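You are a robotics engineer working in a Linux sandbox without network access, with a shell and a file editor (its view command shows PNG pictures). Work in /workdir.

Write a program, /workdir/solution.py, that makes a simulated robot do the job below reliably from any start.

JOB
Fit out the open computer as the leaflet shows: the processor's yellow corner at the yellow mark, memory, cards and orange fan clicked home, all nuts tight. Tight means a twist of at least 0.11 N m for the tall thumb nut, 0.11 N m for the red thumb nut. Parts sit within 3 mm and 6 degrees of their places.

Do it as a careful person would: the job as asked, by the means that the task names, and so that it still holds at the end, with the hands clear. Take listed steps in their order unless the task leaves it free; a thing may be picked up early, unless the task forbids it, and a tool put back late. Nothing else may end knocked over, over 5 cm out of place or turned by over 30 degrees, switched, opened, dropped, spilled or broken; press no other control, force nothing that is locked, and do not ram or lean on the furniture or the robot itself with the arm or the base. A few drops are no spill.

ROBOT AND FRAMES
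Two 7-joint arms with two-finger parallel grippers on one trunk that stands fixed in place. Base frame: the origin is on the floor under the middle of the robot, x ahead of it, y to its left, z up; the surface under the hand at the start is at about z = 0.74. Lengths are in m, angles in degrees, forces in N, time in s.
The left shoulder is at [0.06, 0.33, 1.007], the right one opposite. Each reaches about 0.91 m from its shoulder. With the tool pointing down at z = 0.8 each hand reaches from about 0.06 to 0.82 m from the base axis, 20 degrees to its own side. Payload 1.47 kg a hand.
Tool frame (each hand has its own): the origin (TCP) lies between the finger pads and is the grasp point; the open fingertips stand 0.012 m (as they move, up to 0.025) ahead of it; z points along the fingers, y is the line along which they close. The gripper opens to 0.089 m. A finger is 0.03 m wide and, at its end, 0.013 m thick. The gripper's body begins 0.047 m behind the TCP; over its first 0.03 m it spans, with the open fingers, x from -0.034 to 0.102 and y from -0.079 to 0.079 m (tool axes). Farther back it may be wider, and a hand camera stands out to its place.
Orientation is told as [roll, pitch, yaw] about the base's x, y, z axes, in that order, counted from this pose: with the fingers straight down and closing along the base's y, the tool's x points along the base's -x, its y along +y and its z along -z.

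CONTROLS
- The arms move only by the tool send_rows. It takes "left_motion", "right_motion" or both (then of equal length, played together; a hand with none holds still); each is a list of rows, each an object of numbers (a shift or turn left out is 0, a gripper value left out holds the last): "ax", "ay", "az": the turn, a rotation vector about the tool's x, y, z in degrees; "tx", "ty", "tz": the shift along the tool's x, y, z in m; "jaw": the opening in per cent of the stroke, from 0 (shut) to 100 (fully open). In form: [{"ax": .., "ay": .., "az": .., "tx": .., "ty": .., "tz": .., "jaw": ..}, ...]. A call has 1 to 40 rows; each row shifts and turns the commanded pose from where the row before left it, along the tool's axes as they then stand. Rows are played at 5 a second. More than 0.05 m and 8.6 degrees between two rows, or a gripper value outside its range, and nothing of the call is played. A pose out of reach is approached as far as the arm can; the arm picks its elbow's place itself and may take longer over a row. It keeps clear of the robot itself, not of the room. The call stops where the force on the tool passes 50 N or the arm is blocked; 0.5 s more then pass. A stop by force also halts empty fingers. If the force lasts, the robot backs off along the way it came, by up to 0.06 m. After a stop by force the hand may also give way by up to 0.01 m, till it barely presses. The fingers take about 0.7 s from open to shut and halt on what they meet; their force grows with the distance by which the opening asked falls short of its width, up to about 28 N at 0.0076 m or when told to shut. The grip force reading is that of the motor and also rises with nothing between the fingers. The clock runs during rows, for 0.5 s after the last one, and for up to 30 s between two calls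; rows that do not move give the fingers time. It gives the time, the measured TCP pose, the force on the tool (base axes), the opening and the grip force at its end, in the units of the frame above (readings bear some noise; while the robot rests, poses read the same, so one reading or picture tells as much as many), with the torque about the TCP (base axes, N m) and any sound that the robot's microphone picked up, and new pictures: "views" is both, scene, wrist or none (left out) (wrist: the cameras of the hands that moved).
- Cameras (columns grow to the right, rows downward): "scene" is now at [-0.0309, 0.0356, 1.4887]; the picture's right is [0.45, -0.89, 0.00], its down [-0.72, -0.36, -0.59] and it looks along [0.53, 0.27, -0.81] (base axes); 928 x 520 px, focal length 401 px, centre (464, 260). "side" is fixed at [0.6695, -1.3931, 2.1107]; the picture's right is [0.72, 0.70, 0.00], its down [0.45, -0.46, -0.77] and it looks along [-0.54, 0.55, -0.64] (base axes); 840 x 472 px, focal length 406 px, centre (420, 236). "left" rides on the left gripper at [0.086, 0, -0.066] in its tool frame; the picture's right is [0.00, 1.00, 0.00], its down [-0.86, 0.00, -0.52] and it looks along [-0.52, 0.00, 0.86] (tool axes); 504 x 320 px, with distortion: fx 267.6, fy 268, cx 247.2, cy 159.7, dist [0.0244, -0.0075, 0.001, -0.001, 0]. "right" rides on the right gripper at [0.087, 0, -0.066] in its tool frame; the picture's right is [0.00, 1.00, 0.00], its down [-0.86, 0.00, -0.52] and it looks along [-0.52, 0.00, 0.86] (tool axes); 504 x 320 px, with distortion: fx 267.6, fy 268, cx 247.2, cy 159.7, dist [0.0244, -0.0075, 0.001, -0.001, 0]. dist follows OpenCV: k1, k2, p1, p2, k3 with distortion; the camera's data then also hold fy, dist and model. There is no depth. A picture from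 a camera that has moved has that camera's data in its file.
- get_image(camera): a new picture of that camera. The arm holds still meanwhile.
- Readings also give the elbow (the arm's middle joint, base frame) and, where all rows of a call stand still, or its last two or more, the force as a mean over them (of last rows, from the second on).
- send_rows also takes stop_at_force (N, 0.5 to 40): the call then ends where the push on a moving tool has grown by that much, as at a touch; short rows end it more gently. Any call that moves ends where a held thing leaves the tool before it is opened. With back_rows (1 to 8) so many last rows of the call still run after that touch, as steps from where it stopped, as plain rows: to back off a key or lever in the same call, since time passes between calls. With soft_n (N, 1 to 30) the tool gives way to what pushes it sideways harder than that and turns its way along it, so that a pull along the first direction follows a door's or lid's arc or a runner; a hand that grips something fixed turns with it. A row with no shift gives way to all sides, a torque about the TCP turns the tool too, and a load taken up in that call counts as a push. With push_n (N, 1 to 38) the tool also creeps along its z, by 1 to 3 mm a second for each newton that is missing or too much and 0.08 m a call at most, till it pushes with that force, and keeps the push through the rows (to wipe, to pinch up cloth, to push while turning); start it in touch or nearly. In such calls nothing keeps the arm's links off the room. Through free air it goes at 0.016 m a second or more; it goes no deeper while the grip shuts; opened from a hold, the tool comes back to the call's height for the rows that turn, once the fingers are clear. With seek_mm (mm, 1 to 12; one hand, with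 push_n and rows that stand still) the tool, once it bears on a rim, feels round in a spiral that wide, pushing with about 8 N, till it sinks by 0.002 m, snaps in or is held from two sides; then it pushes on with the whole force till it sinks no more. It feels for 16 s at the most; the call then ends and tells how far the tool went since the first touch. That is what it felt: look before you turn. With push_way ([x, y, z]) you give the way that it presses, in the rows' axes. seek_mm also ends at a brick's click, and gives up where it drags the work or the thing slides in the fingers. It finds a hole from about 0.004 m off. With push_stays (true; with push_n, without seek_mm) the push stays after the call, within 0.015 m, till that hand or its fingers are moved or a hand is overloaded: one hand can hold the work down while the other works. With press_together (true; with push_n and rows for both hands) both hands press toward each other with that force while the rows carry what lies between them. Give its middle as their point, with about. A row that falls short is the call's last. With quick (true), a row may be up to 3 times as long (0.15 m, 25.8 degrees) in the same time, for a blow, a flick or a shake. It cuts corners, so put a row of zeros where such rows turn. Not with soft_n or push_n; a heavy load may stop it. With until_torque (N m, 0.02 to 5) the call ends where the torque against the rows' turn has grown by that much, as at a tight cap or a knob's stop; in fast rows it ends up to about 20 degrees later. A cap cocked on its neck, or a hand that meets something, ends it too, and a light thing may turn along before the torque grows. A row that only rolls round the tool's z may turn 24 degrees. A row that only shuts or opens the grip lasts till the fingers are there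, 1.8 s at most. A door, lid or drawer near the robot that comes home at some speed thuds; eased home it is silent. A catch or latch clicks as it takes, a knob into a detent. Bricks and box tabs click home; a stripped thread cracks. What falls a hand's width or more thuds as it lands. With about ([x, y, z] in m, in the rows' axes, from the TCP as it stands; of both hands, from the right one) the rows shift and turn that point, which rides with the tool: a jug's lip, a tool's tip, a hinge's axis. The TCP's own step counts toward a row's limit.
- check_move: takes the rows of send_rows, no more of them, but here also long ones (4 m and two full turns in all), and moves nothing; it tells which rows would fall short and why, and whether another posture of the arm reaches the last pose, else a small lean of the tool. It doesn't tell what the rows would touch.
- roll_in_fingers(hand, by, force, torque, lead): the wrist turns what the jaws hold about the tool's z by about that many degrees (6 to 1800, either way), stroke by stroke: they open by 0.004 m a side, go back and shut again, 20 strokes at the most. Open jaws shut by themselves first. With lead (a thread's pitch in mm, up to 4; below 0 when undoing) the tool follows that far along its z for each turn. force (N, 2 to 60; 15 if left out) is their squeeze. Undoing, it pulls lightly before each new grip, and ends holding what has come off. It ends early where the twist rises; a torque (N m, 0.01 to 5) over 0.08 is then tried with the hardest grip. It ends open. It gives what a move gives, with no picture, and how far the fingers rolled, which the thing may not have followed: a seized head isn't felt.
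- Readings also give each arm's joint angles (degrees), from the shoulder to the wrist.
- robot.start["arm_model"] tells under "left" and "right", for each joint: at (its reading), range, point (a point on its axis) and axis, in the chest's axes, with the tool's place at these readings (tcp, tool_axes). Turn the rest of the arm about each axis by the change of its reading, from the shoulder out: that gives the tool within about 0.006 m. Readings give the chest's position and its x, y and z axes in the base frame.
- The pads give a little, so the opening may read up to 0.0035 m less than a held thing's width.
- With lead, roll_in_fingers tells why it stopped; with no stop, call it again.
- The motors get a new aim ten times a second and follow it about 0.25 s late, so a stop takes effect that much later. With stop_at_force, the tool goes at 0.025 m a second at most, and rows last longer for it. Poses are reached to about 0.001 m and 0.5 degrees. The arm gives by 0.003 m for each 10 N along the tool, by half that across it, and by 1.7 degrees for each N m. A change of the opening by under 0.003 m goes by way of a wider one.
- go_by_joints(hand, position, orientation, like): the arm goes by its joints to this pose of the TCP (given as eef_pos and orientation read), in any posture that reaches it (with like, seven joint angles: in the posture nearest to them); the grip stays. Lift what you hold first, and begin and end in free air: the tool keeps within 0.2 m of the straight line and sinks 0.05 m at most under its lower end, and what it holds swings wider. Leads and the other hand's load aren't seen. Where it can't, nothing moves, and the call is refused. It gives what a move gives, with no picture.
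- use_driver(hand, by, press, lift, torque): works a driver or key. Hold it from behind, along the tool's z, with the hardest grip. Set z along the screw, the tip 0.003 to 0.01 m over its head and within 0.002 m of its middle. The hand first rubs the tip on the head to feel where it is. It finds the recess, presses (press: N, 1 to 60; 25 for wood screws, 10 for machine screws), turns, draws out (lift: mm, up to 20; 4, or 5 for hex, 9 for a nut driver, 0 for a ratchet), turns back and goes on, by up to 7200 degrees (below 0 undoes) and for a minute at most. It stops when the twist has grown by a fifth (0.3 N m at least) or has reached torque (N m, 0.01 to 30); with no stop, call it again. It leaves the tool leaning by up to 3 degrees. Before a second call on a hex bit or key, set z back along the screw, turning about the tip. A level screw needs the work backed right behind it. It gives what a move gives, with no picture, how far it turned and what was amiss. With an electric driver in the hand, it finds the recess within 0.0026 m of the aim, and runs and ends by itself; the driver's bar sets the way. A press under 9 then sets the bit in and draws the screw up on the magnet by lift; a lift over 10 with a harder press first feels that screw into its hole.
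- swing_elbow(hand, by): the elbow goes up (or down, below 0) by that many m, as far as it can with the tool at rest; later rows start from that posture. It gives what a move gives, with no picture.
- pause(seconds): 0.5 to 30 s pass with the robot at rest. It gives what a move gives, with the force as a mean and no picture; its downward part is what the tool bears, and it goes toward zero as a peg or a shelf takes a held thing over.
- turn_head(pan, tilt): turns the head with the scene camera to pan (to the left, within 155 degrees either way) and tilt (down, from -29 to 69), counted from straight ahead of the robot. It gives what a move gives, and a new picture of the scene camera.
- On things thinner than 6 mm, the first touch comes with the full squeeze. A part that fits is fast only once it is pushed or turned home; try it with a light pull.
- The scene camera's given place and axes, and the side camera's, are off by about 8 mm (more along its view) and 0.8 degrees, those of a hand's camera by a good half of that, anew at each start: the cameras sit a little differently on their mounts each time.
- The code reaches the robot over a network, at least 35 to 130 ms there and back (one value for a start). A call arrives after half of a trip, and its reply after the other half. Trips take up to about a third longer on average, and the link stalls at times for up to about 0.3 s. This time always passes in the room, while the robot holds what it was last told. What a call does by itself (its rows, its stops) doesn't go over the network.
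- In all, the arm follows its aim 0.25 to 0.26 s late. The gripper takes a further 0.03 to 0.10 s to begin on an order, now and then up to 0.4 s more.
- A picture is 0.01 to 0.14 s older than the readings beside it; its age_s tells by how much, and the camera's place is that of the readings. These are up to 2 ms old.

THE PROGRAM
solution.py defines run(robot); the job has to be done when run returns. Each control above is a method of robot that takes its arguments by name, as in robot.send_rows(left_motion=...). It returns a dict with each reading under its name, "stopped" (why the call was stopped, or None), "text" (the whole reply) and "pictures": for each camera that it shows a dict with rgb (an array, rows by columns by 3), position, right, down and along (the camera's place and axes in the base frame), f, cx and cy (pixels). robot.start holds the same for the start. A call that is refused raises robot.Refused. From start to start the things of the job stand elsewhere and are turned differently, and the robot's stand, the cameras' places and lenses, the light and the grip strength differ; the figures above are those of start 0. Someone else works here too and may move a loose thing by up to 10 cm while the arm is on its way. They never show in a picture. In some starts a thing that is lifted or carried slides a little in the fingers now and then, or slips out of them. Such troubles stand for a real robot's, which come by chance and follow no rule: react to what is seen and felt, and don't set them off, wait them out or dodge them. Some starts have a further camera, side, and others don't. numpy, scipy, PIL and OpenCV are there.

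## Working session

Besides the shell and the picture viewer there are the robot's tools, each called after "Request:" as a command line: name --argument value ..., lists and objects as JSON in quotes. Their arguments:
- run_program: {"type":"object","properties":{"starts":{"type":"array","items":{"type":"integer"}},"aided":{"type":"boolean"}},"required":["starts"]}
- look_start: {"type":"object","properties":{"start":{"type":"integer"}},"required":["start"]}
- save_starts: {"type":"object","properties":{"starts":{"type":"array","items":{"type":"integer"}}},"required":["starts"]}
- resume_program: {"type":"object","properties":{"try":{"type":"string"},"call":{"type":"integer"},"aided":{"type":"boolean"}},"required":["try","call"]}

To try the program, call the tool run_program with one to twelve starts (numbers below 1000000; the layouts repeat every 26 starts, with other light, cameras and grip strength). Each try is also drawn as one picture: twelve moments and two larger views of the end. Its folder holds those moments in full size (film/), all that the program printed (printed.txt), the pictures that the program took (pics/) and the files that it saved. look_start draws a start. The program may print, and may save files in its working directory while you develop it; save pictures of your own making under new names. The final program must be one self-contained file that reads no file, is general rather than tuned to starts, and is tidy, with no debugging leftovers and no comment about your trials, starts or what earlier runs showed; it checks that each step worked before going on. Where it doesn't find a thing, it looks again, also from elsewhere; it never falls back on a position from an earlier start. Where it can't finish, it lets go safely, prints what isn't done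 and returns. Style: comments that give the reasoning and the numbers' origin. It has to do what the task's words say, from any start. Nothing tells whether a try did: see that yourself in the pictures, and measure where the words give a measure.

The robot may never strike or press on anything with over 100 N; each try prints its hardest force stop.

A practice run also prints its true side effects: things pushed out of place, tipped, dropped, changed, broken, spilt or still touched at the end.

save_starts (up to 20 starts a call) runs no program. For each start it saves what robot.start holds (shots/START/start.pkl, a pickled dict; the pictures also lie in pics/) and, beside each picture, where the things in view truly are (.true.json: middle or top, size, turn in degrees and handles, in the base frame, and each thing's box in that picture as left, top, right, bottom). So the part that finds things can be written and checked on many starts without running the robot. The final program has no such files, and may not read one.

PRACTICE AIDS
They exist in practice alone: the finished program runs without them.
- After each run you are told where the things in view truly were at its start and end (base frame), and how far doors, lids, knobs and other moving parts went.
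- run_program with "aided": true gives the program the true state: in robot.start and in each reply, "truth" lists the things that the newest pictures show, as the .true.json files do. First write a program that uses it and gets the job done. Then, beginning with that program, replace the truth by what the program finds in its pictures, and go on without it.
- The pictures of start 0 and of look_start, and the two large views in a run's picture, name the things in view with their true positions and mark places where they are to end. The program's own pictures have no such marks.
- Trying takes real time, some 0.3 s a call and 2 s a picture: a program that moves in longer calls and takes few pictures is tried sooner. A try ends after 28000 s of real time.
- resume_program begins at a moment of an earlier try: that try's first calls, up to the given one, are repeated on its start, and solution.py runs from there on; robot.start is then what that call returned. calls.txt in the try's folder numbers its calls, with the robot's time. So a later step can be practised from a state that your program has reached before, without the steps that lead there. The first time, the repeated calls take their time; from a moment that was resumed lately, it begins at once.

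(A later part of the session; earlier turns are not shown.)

Request:
run_program --starts '[471,474,475,476,480,481,482,484,487,490]' --aided true

```text
start 471: the program ran to its end; ended at 2914 s after 1343 calls; force stops 0; side effects: pc fan0 on the floor; picture: runs/034_start471/film.png
truly, at the start (base frame, m): open computer case middle [0.481, 0.249, 0.787], turned -88.0 degrees; processor middle [0.675, -0.151, 0.742], turned -42.0 degrees; heat sink middle [0.568, 0.025, 0.757], turned -10.0 degrees; disk drive middle [0.572, 0.547, 0.787], turned -89.0 degrees; disk drive middle [0.614, 0.548, 0.787], turned -89.0 degrees; disk drive middle [0.656, 0.549, 0.787], turned -89.0 degrees; clamp bar middle [0.353, 0.573, 0.745], turned -94.0 degrees; case fan middle [0.33, 0.028, 0.77], turned 112.0 degrees; case fan middle [0.424, 0.006, 0.77], turned -148.0 degrees; power supply middle [0.414, -0.156, 0.781], turned -134.0 degrees; tall thumb nut middle [0.655, 0.214, 0.763], turned -16.0 degrees; tall thumb nut middle [0.709, -0.011, 0.773], turned -97.0 degrees; orange fan middle [0.539, -0.093, 0.749], turned 157.0 degrees; memory stick middle [0.404, 0.544, 0.768], turned 1.0 degrees; memory stick middle [0.446, 0.545, 0.768], turned 1.0 degrees; graphics card middle [0.523, 0.554, 0.784], turned -89.0 degrees
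truly, at the end (base frame, m): open computer case middle [0.481, 0.249, 0.787], turned -88.0 degrees; heat sink middle [0.486, 0.33, 0.777], turned 92.0 degrees; disk drive middle [0.555, 0.157, 0.782], turned 92.0 degrees; disk drive middle [0.579, 0.157, 0.782], turned -88.0 degrees; disk drive middle [0.531, 0.156, 0.782], turned -88.0 degrees; clamp bar middle [0.554, 0.185, 0.822], turned -178.0 degrees; case fan middle [0.285, 0.46, 0.012], turned -83.0 degrees; case fan middle [0.47, 0.127, 0.777], turned 92.0 degrees; power supply middle [0.579, 0.334, 0.788], turned -88.0 degrees; tall thumb nut middle [0.488, 0.28, 0.794], turned -30.0 degrees; tall thumb nut middle [0.484, 0.38, 0.794], turned 127.0 degrees; orange fan middle [0.487, 0.33, 0.8], turned -88.0 degrees; memory stick middle [0.489, 0.251, 0.771], turned -88.0 degrees; memory stick middle [0.49, 0.227, 0.771], turned 92.0 degrees; graphics card middle [0.403, 0.334, 0.786], turned -88.0 degrees; network card middle [0.358, 0.369, 0.786], turned -88.0 degrees
t 2914 cpu 1100 drops 9 [1776 FAIL case fan could not be put in] [2833 FAIL red thumb nut could not be put in]

start 474: the program ran to its end; ended at 2503 s after 1049 calls; force stops 0; side effects: none; picture: runs/034_start474/film.png
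truly, at the start (base frame, m): open computer case middle [0.487, 0.243, 0.787], turned -90.0 degrees; processor middle [0.562, -0.141, 0.758], turned 148.0 degrees; heat sink middle [0.489, -0.008, 0.757], turned 0.0 degrees; disk drive middle [0.57, 0.529, 0.787], turned -85.0 degrees; disk drive middle [0.611, 0.533, 0.787], turned -85.0 degrees; disk drive middle [0.653, 0.537, 0.787], turned -85.0 degrees; clamp bar middle [0.33, 0.498, 0.745], turned 84.0 degrees; case fan middle [0.347, 0.017, 0.77], turned -81.0 degrees; case fan middle [0.373, -0.033, 0.77], turned -90.0 degrees; power supply middle [0.387, -0.148, 0.781], turned 57.0 degrees; tall thumb nut middle [0.773, 0.073, 0.763], turned 93.0 degrees; tall thumb nut middle [0.581, -0.019, 0.763], turned 36.0 degrees; orange fan middle [0.547, -0.103, 0.749], turned -101.0 degrees; memory stick middle [0.402, 0.513, 0.768], turned 5.0 degrees; memory stick middle [0.444, 0.517, 0.768], turned 5.0 degrees; graphics card middle [0.52, 0.532, 0.784], turned -85.0 degrees
truly, at the end (base frame, m): open computer case middle [0.487, 0.243, 0.787], turned -90.0 degrees; processor middle [0.496, 0.323, 0.757], turned -90.0 degrees; heat sink middle [0.495, 0.322, 0.777], turned 90.0 degrees; disk drive middle [0.532, 0.149, 0.782], turned -90.0 degrees; disk drive middle [0.556, 0.148, 0.782], turned 90.0 degrees; disk drive middle [0.661, 0.247, 0.745], turned 90.0 degrees; clamp bar middle [0.557, 0.176, 0.822], turned -1.0 degrees; case fan middle [0.471, 0.122, 0.777], turned 90.0 degrees; case fan middle [0.394, 0.121, 0.777], turned -91.0 degrees; power supply middle [0.59, 0.323, 0.788], turned 90.0 degrees; tall thumb nut middle [0.773, 0.073, 0.763], turned 93.0 degrees; tall thumb nut middle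 [0.609, 0.165, 0.765], turned -110.0 degrees; orange fan middle [0.544, -0.109, 0.749], turned -103.0 degrees; memory stick middle [0.45, 0.388, 0.771], turned -90.0 degrees; memory stick middle [0.444, 0.517, 0.768], turned 5.0 degrees; graphics card middle [0.547, -0.02, 0.748], turned -41.0 degrees
t 2503 cpu 860 drops 10 [626 FAIL tall thumb nut could not be put in] [741 FAIL memory stick could not be put in] [806 FAIL memory stick could not be put in] [1382 FAIL graphics card could not be put in] [2160 FAIL disk drive could not be put in]

start 475: the program ran to its end; ended at 3009 s after 1392 calls; force stops 0; side effects: pc fan0 on the floor; picture: runs/034_start475/film.png
truly, at the start (base frame, m): open computer case middle [0.516, 0.259, 0.787], turned -86.0 degrees; processor middle [0.806, -0.097, 0.742], turned 139.0 degrees; heat sink middle [0.564, 0.003, 0.757], turned -6.0 degrees; disk drive middle [0.603, 0.544, 0.787], turned -88.0 degrees; disk drive middle [0.645, 0.546, 0.787], turned -88.0 degrees; disk drive middle [0.687, 0.547, 0.787], turned -88.0 degrees; clamp bar middle [0.389, 0.594, 0.745], turned -89.0 degrees; case fan middle [0.413, 0.017, 0.77], turned 44.0 degrees; case fan middle [0.401, -0.058, 0.77], turned -96.0 degrees; power supply middle [0.493, -0.151, 0.781], turned 70.0 degrees; tall thumb nut middle [0.701, 0.154, 0.763], turned -23.0 degrees; tall thumb nut middle [0.896, 0.082, 0.763], turned -168.0 degrees; orange fan middle [0.592, -0.105, 0.749], turned -75.0 degrees; memory stick middle [0.435, 0.539, 0.768], turned 2.0 degrees; memory stick middle [0.477, 0.54, 0.768], turned 2.0 degrees; graphics card middle [0.554, 0.55, 0.784], turned -88.0 degrees
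truly, at the end (base frame, m): open computer case middle [0.516, 0.259, 0.787], turned -86.0 degrees; heat sink middle [0.517, 0.339, 0.777], turned -86.0 degrees; disk drive middle [0.618, 0.172, 0.782], turned 94.0 degrees; disk drive middle [0.594, 0.17, 0.782], turned 94.0 degrees; disk drive middle [0.57, 0.169, 0.782], turned -86.0 degrees; clamp bar middle [0.592, 0.198, 0.822], turned 4.0 degrees; case fan middle [0.244, -0.415, 0.012], turned 75.0 degrees; case fan middle [0.51, 0.137, 0.777], turned -85.0 degrees; power supply middle [0.612, 0.349, 0.788], turned 94.0 degrees; tall thumb nut middle [0.522, 0.29, 0.794], turned -24.0 degrees; tall thumb nut middle [0.896, 0.082, 0.763], turned -168.0 degrees; orange fan middle [0.592, -0.105, 0.749], turned -75.0 degrees; memory stick middle [0.524, 0.261, 0.771], turned -86.0 degrees; memory stick middle [0.526, 0.237, 0.771], turned 94.0 degrees; graphics card middle [0.52, 0.004, 0.77], turned 90.0 degrees; network card middle [0.389, 0.374, 0.786], turned -86.0 degrees
t 3009 cpu 1241 drops 9 [676 FAIL tall thumb nut could not be put in] [1541 FAIL graphics card could not be put in] [2449 FAIL case fan could not be put in]

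start 476: the program ran to its end; ended at 2070 s after 896 calls; force stops 0; side effects: none; picture: runs/034_start476/film.png
truly, at the start (base frame, m): open computer case middle [0.452, 0.229, 0.787], turned -89.0 degrees; processor middle [0.736, -0.125, 0.742], turned 100.0 degrees; heat sink middle [0.548, 0.006, 0.757], turned -9.0 degrees; disk drive middle [0.575, 0.505, 0.787], turned -89.0 degrees; disk drive middle [0.618, 0.506, 0.787], turned -89.0 degrees; disk drive middle [0.659, 0.507, 0.787], turned -89.0 degrees; clamp bar middle [0.346, 0.503, 0.745], turned -74.0 degrees; case fan middle [0.391, 0.024, 0.77], turned -101.0 degrees; case fan middle [0.365, -0.026, 0.77], turned -90.0 degrees; power supply middle [0.428, -0.137, 0.781], turned 63.0 degrees; tall thumb nut middle [0.731, 0.039, 0.763], turned 56.0 degrees; tall thumb nut middle [0.746, 0.081, 0.763], turned -167.0 degrees; orange fan middle [0.561, -0.094, 0.749], turned -100.0 degrees; memory stick middle [0.408, 0.502, 0.768], turned 1.0 degrees; memory stick middle [0.45, 0.503, 0.768], turned 1.0 degrees; graphics card middle [0.527, 0.512, 0.784], turned -89.0 degrees
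truly, at the end (base frame, m): open computer case middle [0.452, 0.229, 0.787], turned -89.0 degrees; heat sink middle [0.458, 0.31, 0.777], turned -89.0 degrees; disk drive middle [0.523, 0.135, 0.782], turned 91.0 degrees; disk drive middle [0.499, 0.135, 0.782], turned 91.0 degrees; disk drive middle [0.547, 0.136, 0.782], turned -89.0 degrees; clamp bar middle [0.522, 0.164, 0.822], turned 1.0 degrees; case fan middle [0.438, 0.108, 0.777], turned 91.0 degrees; case fan middle [0.361, 0.106, 0.777], turned -89.0 degrees; power supply middle [0.553, 0.312, 0.788], turned 91.0 degrees; tall thumb nut middle [0.459, 0.26, 0.794], turned -160.0 degrees; tall thumb nut middle [0.458, 0.36, 0.794], turned 88.0 degrees; orange fan middle [0.458, 0.31, 0.8], turned -179.0 degrees; memory stick middle [0.46, 0.207, 0.771], turned 91.0 degrees; memory stick middle [0.46, 0.231, 0.771], turned -89.0 degrees; graphics card middle [0.376, 0.316, 0.786], turned -89.0 degrees; network card middle [0.331, 0.352, 0.786], turned -89.0 degrees
t 2070 cpu 585 drops 10

start 480: the program ran to its end; ended at 2343 s after 1026 calls; force stops 0; side effects: pc network on the floor; picture: runs/034_start480/film.png
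truly, at the start (base frame, m): open computer case middle [0.516, 0.297, 0.787], turned -96.0 degrees; processor middle [0.71, -0.101, 0.742], turned 180.0 degrees; heat sink middle [0.85, 0.075, 0.757], turned 82.0 degrees; disk drive middle [0.618, 0.585, 0.787], turned -94.0 degrees; disk drive middle [0.66, 0.582, 0.787], turned -94.0 degrees; disk drive middle [0.702, 0.578, 0.787], turned -94.0 degrees; clamp bar middle [0.393, 0.585, 0.745], turned -81.0 degrees; case fan middle [0.409, 0.081, 0.77], turned -102.0 degrees; case fan middle [0.489, 0.082, 0.77], turned -85.0 degrees; power supply middle [0.432, -0.055, 0.781], turned -163.0 degrees; tall thumb nut middle [0.706, 0.129, 0.773], turned -138.0 degrees; tall thumb nut middle [0.575, 0.081, 0.763], turned 26.0 degrees; orange fan middle [0.584, -0.011, 0.749], turned -134.0 degrees; memory stick middle [0.451, 0.598, 0.768], turned -4.0 degrees; memory stick middle [0.493, 0.595, 0.768], turned -4.0 degrees; graphics card middle [0.57, 0.596, 0.784], turned -94.0 degrees
truly, at the end (base frame, m): open computer case middle [0.516, 0.297, 0.787], turned -96.0 degrees; heat sink middle [0.532, 0.376, 0.777], turned -96.0 degrees; disk drive middle [0.577, 0.195, 0.782], turned 84.0 degrees; disk drive middle [0.6, 0.193, 0.782], turned 84.0 degrees; disk drive middle [0.552, 0.199, 0.782], turned 85.0 degrees; clamp bar middle [0.579, 0.224, 0.822], turned 174.0 degrees; case fan middle [0.427, 0.262, 0.777], turned 63.0 degrees; case fan middle [0.489, 0.082, 0.77], turned -85.0 degrees; power supply middle [0.625, 0.368, 0.788], turned -96.0 degrees; tall thumb nut middle [0.537, 0.426, 0.794], turned -105.0 degrees; tall thumb nut middle [0.527, 0.326, 0.795], turned 88.0 degrees; orange fan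 middle [0.532, 0.376, 0.8], turned -5.0 degrees; memory stick middle [0.524, 0.297, 0.771], turned -96.0 degrees; memory stick middle [0.522, 0.273, 0.771], turned -96.0 degrees; graphics card middle [0.57, 0.596, 0.784], turned -95.0 degrees; network card middle [0.191, 0.688, 0.008], turned -2.0 degrees
t 2343 cpu 680 drops 8 [986 FAIL network card could not be put in] [1005 FAIL graphics card could not be put in] [1271 FAIL case fan could not be put in] [1541 FAIL case fan could not be put in]

start 481: the program ran to its end; ended at 2404 s after 1089 calls; force stops 0; side effects: none; picture: runs/034_start481/film.png
truly, at the start (base frame, m): open computer case middle [0.428, 0.24, 0.787], turned -90.0 degrees; processor middle [0.677, -0.123, 0.742], turned -134.0 degrees; heat sink middle [0.505, 0.029, 0.757], turned -1.0 degrees; disk drive middle [0.517, 0.522, 0.787], turned -84.0 degrees; disk drive middle [0.559, 0.526, 0.787], turned -84.0 degrees; disk drive middle [0.6, 0.531, 0.787], turned -84.0 degrees; clamp bar middle [0.288, 0.55, 0.745], turned -92.0 degrees; case fan middle [0.394, 0.004, 0.77], turned -95.0 degrees; case fan middle [0.377, -0.073, 0.77], turned 163.0 degrees; power supply middle [0.497, -0.158, 0.781], turned -3.0 degrees; tall thumb nut middle [0.637, 0.083, 0.773], turned -33.0 degrees; tall thumb nut middle [0.615, -0.014, 0.773], turned -90.0 degrees; orange fan middle [0.488, -0.063, 0.749], turned -15.0 degrees; memory stick middle [0.35, 0.504, 0.768], turned 6.0 degrees; memory stick middle [0.392, 0.509, 0.768], turned 6.0 degrees; graphics card middle [0.468, 0.524, 0.784], turned -84.0 degrees
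truly, at the end (base frame, m): open computer case middle [0.428, 0.24, 0.787], turned -90.0 degrees; processor middle [0.437, 0.321, 0.757], turned -90.0 degrees; heat sink middle [0.437, 0.32, 0.777], turned 90.0 degrees; disk drive middle [0.497, 0.146, 0.782], turned -90.0 degrees; disk drive middle [0.604, 0.235, 0.745], turned -92.0 degrees; disk drive middle [0.474, 0.145, 0.782], turned -90.0 degrees; clamp bar middle [0.498, 0.173, 0.822], turned 180.0 degrees; case fan middle [0.335, 0.119, 0.777], turned -90.0 degrees; case fan middle [0.411, 0.119, 0.777], turned -91.0 degrees; power supply middle [0.53, 0.321, 0.788], turned -90.0 degrees; tall thumb nut middle [0.436, 0.27, 0.794], turned 165.0 degrees; tall thumb nut middle [0.558, 0.064, 0.748], turned -67.0 degrees; orange fan middle [0.488, -0.063, 0.749], turned -15.0 degrees; memory stick middle [0.436, 0.217, 0.771], turned 90.0 degrees; memory stick middle [0.392, 0.508, 0.768], turned 6.0 degrees; graphics card middle [0.354, 0.328, 0.786], turned -90.0 degrees
t 2404 cpu 805 drops 9 [798 FAIL tall thumb nut could not be put in] [898 FAIL memory stick could not be put in] [1633 FAIL disk drive could not be put in]

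start 482: the program ran to its end; ended at 2921 s after 1257 calls; force stops 0; side effects: none; picture: runs/034_start482/film.png
truly, at the start (base frame, m): open computer case middle [0.475, 0.29, 0.787], turned -90.0 degrees; processor middle [0.743, -0.074, 0.742], turned 80.0 degrees; heat sink middle [0.527, 0.068, 0.757], turned -1.0 degrees; disk drive middle [0.548, 0.561, 0.787], turned -95.0 degrees; disk drive middle [0.589, 0.557, 0.787], turned -95.0 degrees; disk drive middle [0.631, 0.553, 0.787], turned -95.0 degrees; clamp bar middle [0.318, 0.625, 0.745], turned -87.0 degrees; case fan middle [0.376, 0.076, 0.77], turned -68.0 degrees; case fan middle [0.351, -0.002, 0.77], turned -104.0 degrees; power supply middle [0.451, -0.103, 0.781], turned -66.0 degrees; tall thumb nut middle [0.728, 0.123, 0.763], turned -64.0 degrees; tall thumb nut middle [0.665, 0.036, 0.773], turned -90.0 degrees; orange fan middle [0.569, -0.017, 0.749], turned -3.0 degrees; memory stick middle [0.38, 0.575, 0.768], turned -5.0 degrees; memory stick middle [0.422, 0.571, 0.768], turned -5.0 degrees; graphics card middle [0.5, 0.572, 0.784], turned -95.0 degrees
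truly, at the end (base frame, m): open computer case middle [0.475, 0.289, 0.787], turned -90.0 degrees; processor middle [0.483, 0.37, 0.757], turned -90.0 degrees; heat sink middle [0.483, 0.37, 0.777], turned 90.0 degrees; disk drive middle [0.545, 0.194, 0.782], turned 90.0 degrees; disk drive middle [0.521, 0.196, 0.782], turned -90.0 degrees; disk drive middle [0.569, 0.195, 0.782], turned 90.0 degrees; clamp bar middle [0.545, 0.223, 0.822], turned 0.0 degrees; case fan middle [0.383, 0.168, 0.777], turned -90.0 degrees; case fan middle [0.459, 0.168, 0.777], turned 90.0 degrees; power supply middle [0.577, 0.37, 0.788], turned -90.0 degrees; tall thumb nut middle [0.483, 0.42, 0.794], turned 154.0 degrees; tall thumb nut middle [0.483, 0.32, 0.794], turned -160.0 degrees; orange fan middle [0.483, 0.37, 0.8], turned 0.0 degrees; memory stick middle [0.483, 0.267, 0.771], turned 90.0 degrees; memory stick middle [0.483, 0.291, 0.771], turned -90.0 degrees; graphics card middle [0.4, 0.377, 0.786], turned -90.0 degrees
t 2921 cpu 932 drops 10 [2811 FAIL red thumb nut could not be put in]

start 484: the program ran to its end; ended at 2836 s after 1245 calls; force stops 0; side effects: none; picture: runs/034_start484/film.png
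truly, at the start (base frame, m): open computer case middle [0.469, 0.306, 0.787], turned -96.0 degrees; processor middle [0.581, -0.077, 0.761], turned 59.0 degrees; heat sink middle [0.557, 0.054, 0.757], turned 27.0 degrees; disk drive middle [0.565, 0.58, 0.787], turned -90.0 degrees; disk drive middle [0.607, 0.58, 0.787], turned -90.0 degrees; disk drive middle [0.649, 0.58, 0.787], turned -90.0 degrees; clamp bar middle [0.341, 0.699, 0.745], turned 104.0 degrees; case fan middle [0.436, 0.072, 0.77], turned -79.0 degrees; case fan middle [0.359, 0.034, 0.77], turned -89.0 degrees; power supply middle [0.398, -0.036, 0.781], turned -176.0 degrees; tall thumb nut middle [0.656, 0.191, 0.763], turned -18.0 degrees; tall thumb nut middle [0.654, 0.001, 0.773], turned 179.0 degrees; orange fan middle [0.565, -0.068, 0.749], turned 125.0 degrees; memory stick middle [0.397, 0.58, 0.768], turned 0.0 degrees; memory stick middle [0.439, 0.58, 0.768], turned 0.0 degrees; graphics card middle [0.516, 0.588, 0.784], turned -90.0 degrees
truly, at the end (base frame, m): open computer case middle [0.469, 0.306, 0.787], turned -96.0 degrees; processor middle [0.486, 0.384, 0.757], turned -96.0 degrees; heat sink middle [0.486, 0.385, 0.777], turned 84.0 degrees; disk drive middle [0.529, 0.205, 0.782], turned -96.0 degrees; disk drive middle [0.553, 0.202, 0.782], turned -96.0 degrees; disk drive middle [0.505, 0.206, 0.782], turned 84.0 degrees; clamp bar middle [0.531, 0.233, 0.822], turned -6.0 degrees; case fan middle [0.365, 0.195, 0.777], turned -96.0 degrees; case fan middle [0.441, 0.187, 0.777], turned -96.0 degrees; power supply middle [0.579, 0.376, 0.788], turned 84.0 degrees; tall thumb nut middle [0.481, 0.335, 0.794], turned -12.0 degrees; tall thumb nut middle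 [0.491, 0.435, 0.794], turned 104.0 degrees; orange fan middle [0.486, 0.385, 0.8], turned 174.0 degrees; memory stick middle [0.478, 0.306, 0.771], turned 84.0 degrees; memory stick middle [0.475, 0.282, 0.771], turned -96.0 degrees; graphics card middle [0.425, 0.429, 0.788], turned -97.0 degrees
t 2836 cpu 1116 drops 13 [1481 FAIL graphics card could not be put in]

start 487: the program ran to its end; ended at 3578 s after 1556 calls; force stops 0; side effects: none; picture: runs/034_start487/film.png
truly, at the start (base frame, m): open computer case middle [0.417, 0.237, 0.787], turned -91.0 degrees; processor middle [0.564, -0.115, 0.747], turned 123.0 degrees; heat sink middle [0.472, 0.005, 0.757], turned 5.0 degrees; disk drive middle [0.512, 0.571, 0.787], turned -96.0 degrees; disk drive middle [0.553, 0.567, 0.787], turned -96.0 degrees; disk drive middle [0.595, 0.563, 0.787], turned -96.0 degrees; clamp bar middle [0.455, 0.689, 0.745], turned -8.0 degrees; case fan middle [0.329, 0.022, 0.77], turned -79.0 degrees; case fan middle [0.362, -0.031, 0.77], turned -96.0 degrees; power supply middle [0.287, -0.14, 0.781], turned 73.0 degrees; tall thumb nut middle [0.719, 0.077, 0.763], turned 35.0 degrees; tall thumb nut middle [0.765, 0.082, 0.763], turned 173.0 degrees; orange fan middle [0.467, -0.088, 0.749], turned 142.0 degrees; memory stick middle [0.345, 0.589, 0.768], turned -6.0 degrees; memory stick middle [0.386, 0.585, 0.768], turned -6.0 degrees; graphics card middle [0.464, 0.584, 0.784], turned -96.0 degrees
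truly, at the end (base frame, m): open computer case middle [0.417, 0.237, 0.787], turned -91.0 degrees; processor middle [0.426, 0.316, 0.757], turned -91.0 degrees; heat sink middle [0.425, 0.316, 0.777], turned -91.0 degrees; disk drive middle [0.486, 0.142, 0.782], turned 89.0 degrees; disk drive middle [0.594, 0.303, 0.745], turned -92.0 degrees; disk drive middle [0.462, 0.141, 0.782], turned -91.0 degrees; clamp bar middle [0.486, 0.169, 0.822], turned -1.0 degrees; case fan middle [0.4, 0.115, 0.777], turned 89.0 degrees; case fan middle [0.323, 0.117, 0.777], turned 89.0 degrees; power supply middle [0.52, 0.317, 0.788], turned -91.0 degrees; tall thumb nut middle [0.425, 0.267, 0.794], turned -24.0 degrees; tall thumb nut middle [0.427, 0.367, 0.794], turned 38.0 degrees; orange fan middle [0.425, 0.316, 0.8], turned 179.0 degrees; memory stick middle [0.425, 0.238, 0.771], turned -91.0 degrees; memory stick middle [0.425, 0.214, 0.771], turned 89.0 degrees; graphics card middle [0.344, 0.326, 0.786], turned -91.0 degrees
t 3578 cpu 984 drops 11 [2305 FAIL disk drive could not be put in] [3462 FAIL red thumb nut could not be put in]

start 490: the program ran to its end; ended at 2523 s after 1082 calls; force stops 0; side effects: none; picture: runs/034_start490/film.png
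truly, at the start (base frame, m): open computer case middle [0.425, 0.24, 0.787], turned -90.0 degrees; processor middle [0.663, -0.062, 0.742], turned -44.0 degrees; heat sink middle [0.465, -0.014, 0.757], turned 11.0 degrees; disk drive middle [0.515, 0.543, 0.787], turned -83.0 degrees; disk drive middle [0.557, 0.547, 0.787], turned -83.0 degrees; disk drive middle [0.598, 0.552, 0.787], turned -83.0 degrees; case fan middle [0.318, 0.028, 0.77], turned -96.0 degrees; case fan middle [0.327, -0.041, 0.77], turned -94.0 degrees; power supply middle [0.354, -0.146, 0.781], turned -52.0 degrees; tall thumb nut middle [0.556, 0.045, 0.763], turned 68.0 degrees; tall thumb nut middle [0.562, -0.056, 0.763], turned 121.0 degrees; orange fan middle [0.508, -0.126, 0.749], turned -171.0 degrees; memory stick middle [0.348, 0.523, 0.768], turned 7.0 degrees; memory stick middle [0.39, 0.528, 0.768], turned 7.0 degrees; graphics card middle [0.466, 0.544, 0.784], turned -83.0 degrees; network card middle [0.543, 0.461, 0.77], turned 167.0 degrees
truly, at the end (base frame, m): open computer case middle [0.425, 0.24, 0.787], turned -90.0 degrees; processor middle [0.433, 0.32, 0.757], turned -90.0 degrees; heat sink middle [0.432, 0.32, 0.777], turned -90.0 degrees; disk drive middle [0.495, 0.145, 0.782], turned 90.0 degrees; disk drive middle [0.471, 0.145, 0.782], turned 90.0 degrees; disk drive middle [0.518, 0.145, 0.782], turned -90.0 degrees; clamp bar middle [0.495, 0.174, 0.822], turned 0.0 degrees; case fan middle [0.332, 0.119, 0.777], turned -90.0 degrees; case fan middle [0.409, 0.119, 0.777], turned -90.0 degrees; power supply middle [0.518, -0.013, 0.781], turned -180.0 degrees; tall thumb nut middle [0.433, 0.27, 0.794], turned 54.0 degrees; orange fan middle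 [0.508, -0.126, 0.749], turned -171.0 degrees; memory stick middle [0.433, 0.241, 0.771], turned -90.0 degrees; memory stick middle [0.433, 0.217, 0.771], turned 90.0 degrees; graphics card middle [0.35, 0.328, 0.786], turned -90.0 degrees; network card middle [0.306, 0.364, 0.786], turned -89.0 degrees
t 2523 cpu 698 drops 9 [674 FAIL tall thumb nut could not be put in] [1889 FAIL red thumb nut could not be put in] [2482 FAIL power supply could not be put in]
```

```bash
cd /workdir; wc -l src/*; for s in 474 475 481 487 490; do echo "== $s"; cat runs/034_start$s/short.txt | head -c 2500; echo; done
```

```text
    22 src/00_head.py
   182 src/10_geometry.py
   189 src/20_models.py
    92 src/25_colours.py
    97 src/30_views.py
   117 src/35_fit.py
   249 src/40_search.py
   223 src/50_arms.py
    95 src/55_parts.py
   148 src/60_bench.py
   276 src/62_eyes.py
   191 src/70_plan.py
   484 src/80_work.py
  2365 total
== 474
lost: proc:L37 v30 proc:L0 i0 press heat:L0 i0 DROP [353 heat sink slipped out of fingers] heat:L32 i30 tall:L0 i0 DROP [552 tall thumb nut slipped out of fingers] drag [587 there is no way to grip tall thumb nut] drag [597 there is no way to grip tall thumb nut] drag [606 there is no way to grip tall thumb nut] drag [616 there is no way to grip tall thumb nut] drag [626 there is no way to grip tall thumb nut] [626 FAIL tall thumb nut could not be put in] memo:L0 i0 DROP [657 memory stick slipped out of fingers] drag [698 there is no way to grip memory stick] drag [710 there is no way to grip memory stick] drag [721 there is no way to grip memory stick] drag [731 there is no way to grip memory stick] drag [741 there is no way to grip memory stick] [741 FAIL memory stick could not be put in] drag [757 there is no way to grip memory stick] drag [765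 there is no way to grip memory stick] drag [775 there is no way to grip memory stick] drag [785 there is no way to grip memory stick] drag [794 there is no way to grip memory stick] drag [806 there is no way to grip memory stick] [806 FAIL memory stick could not be put in] netw:L0 i0 grap:L0 i0 DROP [882 graphics card slipped out of fingers] grap:R8 [1031 fingers met something before they were round graphics card] grap:L8 >R55 i30 [1150 graphics card did not go in] held? i19 [1208 graphics card did not go in] held? i9 [1266 graphics card did not go in] held? >L73 >R83 i15 [1377 graphics card met something above its place] [1382 FAIL graphics card could not be put in] held? v15 [1426 graphics card met something on its way down] held? v15 case:L0 i0 DROP [1500 case fan slipped out of fingers] case:L0 i0 case:L15 v15 case:L0 v0 case:R0 >L45 i0 disk:L0 i0 DROP [1872 disk drive slipped out of fingers] disk:L0 i0 disk:L0 DROP [1982 disk drive slipped out of fingers] disk:L0 i0 disk:L0 i0 DROP [2072 disk drive slipped out of fingers] drag [2120 there is no way to grip disk drive] drag [2131 there is no way to grip disk drive] drag [2140 there is no way to grip disk drive] drag [2150 there is no way to grip disk drive] drag [2160 there is no way to grip disk drive] [2160 FAIL disk drive could not be put in] clam:L0 i0 red :R0 i0 DROP [2265 red thumb nut slipped out of fingers] red :L0 i0 red :L15 v15 DROP [2387 red thumb nut slipped out of fingers] red :L0 i0 powe:L0 i0
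== 475
lost: proc:L45 [189 fingers did not shut on processor as they should] drag proc:L45 DROP [296 processor slipped out of fingers] proc:L45 v45 proc:L0 i0 press heat:L0 DROP [485 heat sink slipped out of fingers] heat:L0 i0 tall:L0 i0 DROP [570 tall thumb nut slipped out of fingers] tall:L0 i0 drag [654 fingers cannot get at tall thumb nut] drag [658 fingers cannot get at tall thumb nut] drag [663 fingers cannot get at tall thumb nut] drag [667 fingers cannot get at tall thumb nut] drag [671 fingers cannot get at tall thumb nut] drag [676 fingers cannot get at tall thumb nut] [676 FAIL tall thumb nut could not be put in] memo:L0 i0 DROP [707 memory stick slipped out of fingers] memo:R46 >L46 i0 memo:L15 DROP [859 memory stick slipped out of fingers] memo:L15 i15 netw:L0 i0 grap:L0 i0 DROP [987 graphics card slipped out of fingers] grap:L30 [1135 fingers did not shut on graphics card as they should] grap:L15 [1206 fingers did not shut on graphics card as they should] [1304 graphics card is nowhere to be seen] grap:L1 [1389 fingers did not shut on graphics card as they should] grap:L30 >R46 i15 [1536 graphics card did not go in] [1541 FAIL graphics card could not be put in] held? v15 case:L0 i0 DROP [1640 case fan slipped out of fingers] case:L0 i0 DROP [1691 case fan slipped out of fingers] [1768 case fan is nowhere to be seen] case:L15 i15 [1918 case fan is nowhere to be seen] [2024 case fan is nowhere to be seen] [2136 case fan is nowhere to be seen] [2239 case fan is nowhere to be seen] [2343 case fan is nowhere to be seen] [2449 case fan is nowhere to be seen] [2449 FAIL case fan could not be put in] disk:L0 i0 disk:L0 DROP [2547 disk drive slipped out of fingers] disk:L0 i0 disk:L0 i0 clam:L0 i0 red :R15 v15 red :L0 i0 red :L45 v45 red :L0 i0 powe:L0 i0
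== 481
lost: proc:L15 v15 proc:L0 i0 press heat:L0 i0 tall:L0 i0 DROP [414 tall thumb nut slipped out of fingers] tall:R31 v37 tall:L0 i0 DROP [525 tall thumb nut slipped out of fingers] tall:L25 v60 tall:L0 i0 tall:L36 [672 fingers met something before they were round tall thumb nut] drag [686 fingers cannot get at tall thumb nut] tall:L37 [712 fingers met something before they were round tall thumb nut] tall:R37 [747 fingers met something before they were round tall thumb nut] drag [765 fingers cannot get at tall thumb nut] tall:L36 [792 fingers met something before they were round tall thumb nut] [798 FAIL tall thumb nut could not be put in] memo:L0 i0 DROP [828 memory stick slipped out of fingers] drag [864 there is no way to grip memory stick] drag [873 there is no way to grip memory stick] drag [881 there is no way to grip memory stick] drag [889 there is no way to grip memory stick] drag [898 there is no way to grip memory stick] [898 FAIL memory stick could not be put in] memo:R32 >L46 i0 netw:L15 i15 grap:L0 DROP [1070 graphics card slipped out of fingers] grap:L0 i0 case:L0 i0 DROP [1159 case fan slipped out of fingers] case:L0 i0 case:L0 i0 DROP [1262 case fan slipped out of fingers] case:L60 [1301 there is no free way for arm] case:L45 i45 disk:L0 DROP [1395 disk drive slipped out of fingers] disk:L0 i0 disk:L0 i0 disk:L2 i0 DROP [1539 disk drive slipped out of fingers] drag [1588 there is no way to grip disk drive] drag [1600 there is no way to grip disk drive] drag [1609 there is no way to grip disk drive] drag [1620 there is no way to grip disk drive] drag [1633 there is no way to grip disk drive] [1633 FAIL disk drive could not be put in] clam:L0 i0 DROP [1667 clamp bar slipped out of fingers] [1758 clamp bar is nowhere to be seen] [1877 clamp bar is nowhere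 to be seen] [1992 clamp bar is nowhere to be seen] red :L15 [2070 fingers did not shut on red thumb nut as they should] red :R30 v30 red :L0 i0 red :L33 v60 red :L0 i0 powe:L0 i0
== 487
lost: proc:L15 i0 DROP [216 processor slipped out of fingers] proc:L0 i0 press heat:L0 i0 tall:L0 i0 tall:L30 [480 tall thumb nut slipped out of fingers] tall:R39 v45 DROP [546 tall thumb nut slipped out of fingers] tall:L6 v6 tall:L24 v60 tall:L0 i0 oran:L0 i0 memo:L0 DROP [856 memory stick slipped out of fingers] memo:L3 i0 memo:L0 i0 DROP [953 memory stick slipped out of fingers] memo:L10 >R45 i30 netw:L30 [1126 network card stands otherwise than it did] netw:L31 >R61 i15 grap:L0 i0 DROP [1260 graphics card slipped out of fingers] grap:R7 >L45 i0 case:L0 DROP [1426 case fan slipped out of fingers] case:L0 i0 case:L0 i0 DROP [1512 case fan slipped out of fingers] case:L0 i0 [1559 case fan slipped out of fingers] case:L30 i30 disk:L0 i0 DROP [1646 disk drive slipped out of fingers] disk:L0 i0 disk:L0 i0 DROP [1730 disk drive slipped out of fingers] disk:L22 i0 drag drag drag drag drag drag drag drag drag drag drag drag drag drag drag [2305 FAIL disk drive could not be put in] clam:L0 DROP [2333 clamp bar slipped out of fingers] clam:L0 i0 red :L0 i0 DROP [2435 red thumb nut slipped out of fingers] [2516 red thumb nut is nowhere to be seen] red :L15 v15 red :L0 i0 [2756 red thumb nut is nowhere to be seen] [3006 red thumb nut is nowhere to be seen] [3124 red thumb nut is nowhere to be seen] [3240 red thumb nut is nowhere to be seen] [3357 red thumb nut is nowhere to be seen] [3462 red thumb nut is nowhere to be seen] [3462 FAIL red thumb nut could not be put in] powe:L0 i0
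== 490
lost: proc:R0 v0 DROP [216 processor slipped out of fingers] proc:L0 i0 press heat:L0 i0 tall:L0 i0 DROP [428 tall thumb nut slipped out of fingers] tall:L30 v60 tall:L0 i0 tall:L0 i0 DROP [615 tall thumb nut slipped out of fingers] drag [636 there is no way to grip tall thumb nut] drag [645 there is no way to grip tall thumb nut] drag [654 there is no way to grip tall thumb nut] drag [664 there is no way to grip tall thumb nut] drag [674 there is no way to grip tall thumb nut] [674 FAIL tall thumb nut could not be put in] memo:L0 i0 memo:L0 i0 netw:L21 i30 grap:L1 i0 DROP [853 graphics card slipped out of fingers] press press case:L0 i0 DROP [957 case fan slipped out of fingers] case:L0 i0 case:L0 i0 disk:L0 i0 disk:L0 i0 DROP [1182 disk drive slipped out of fingers] disk:L45 i45 disk:L1 i0 clam:L0 i0 DROP [1334 clamp bar slipped out of fingers] clam:L0 i0 red :L0 i0 DROP [1420 red thumb nut slipped out of fingers] [1495 red thumb nut is nowhere to be seen] red :R30 >L72 v30 red :L0 [1677 red thumb nut slipped out of fingers] [1764 red thumb nut is nowhere to be seen] red :L0 i0 [1837 red thumb nut met something above its place] held? i0 [1888 red thumb nut is not on its stud] [1889 FAIL red thumb nut could not be put in] v0 red :L0 i0 powe:L0 i0 DROP [2001 power supply slipped out of fingers] powe:L54 i45 [2171 power supply did not go in] held? i46 [2239 power supply did not go in] held? v47 powe:L0 i0 [2359 power supply did not go in] held? i0 [2418 power supply did not go in] held? i1 [2477 power supply did not go in] [2482 FAIL power supply could not be put in] v1
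```

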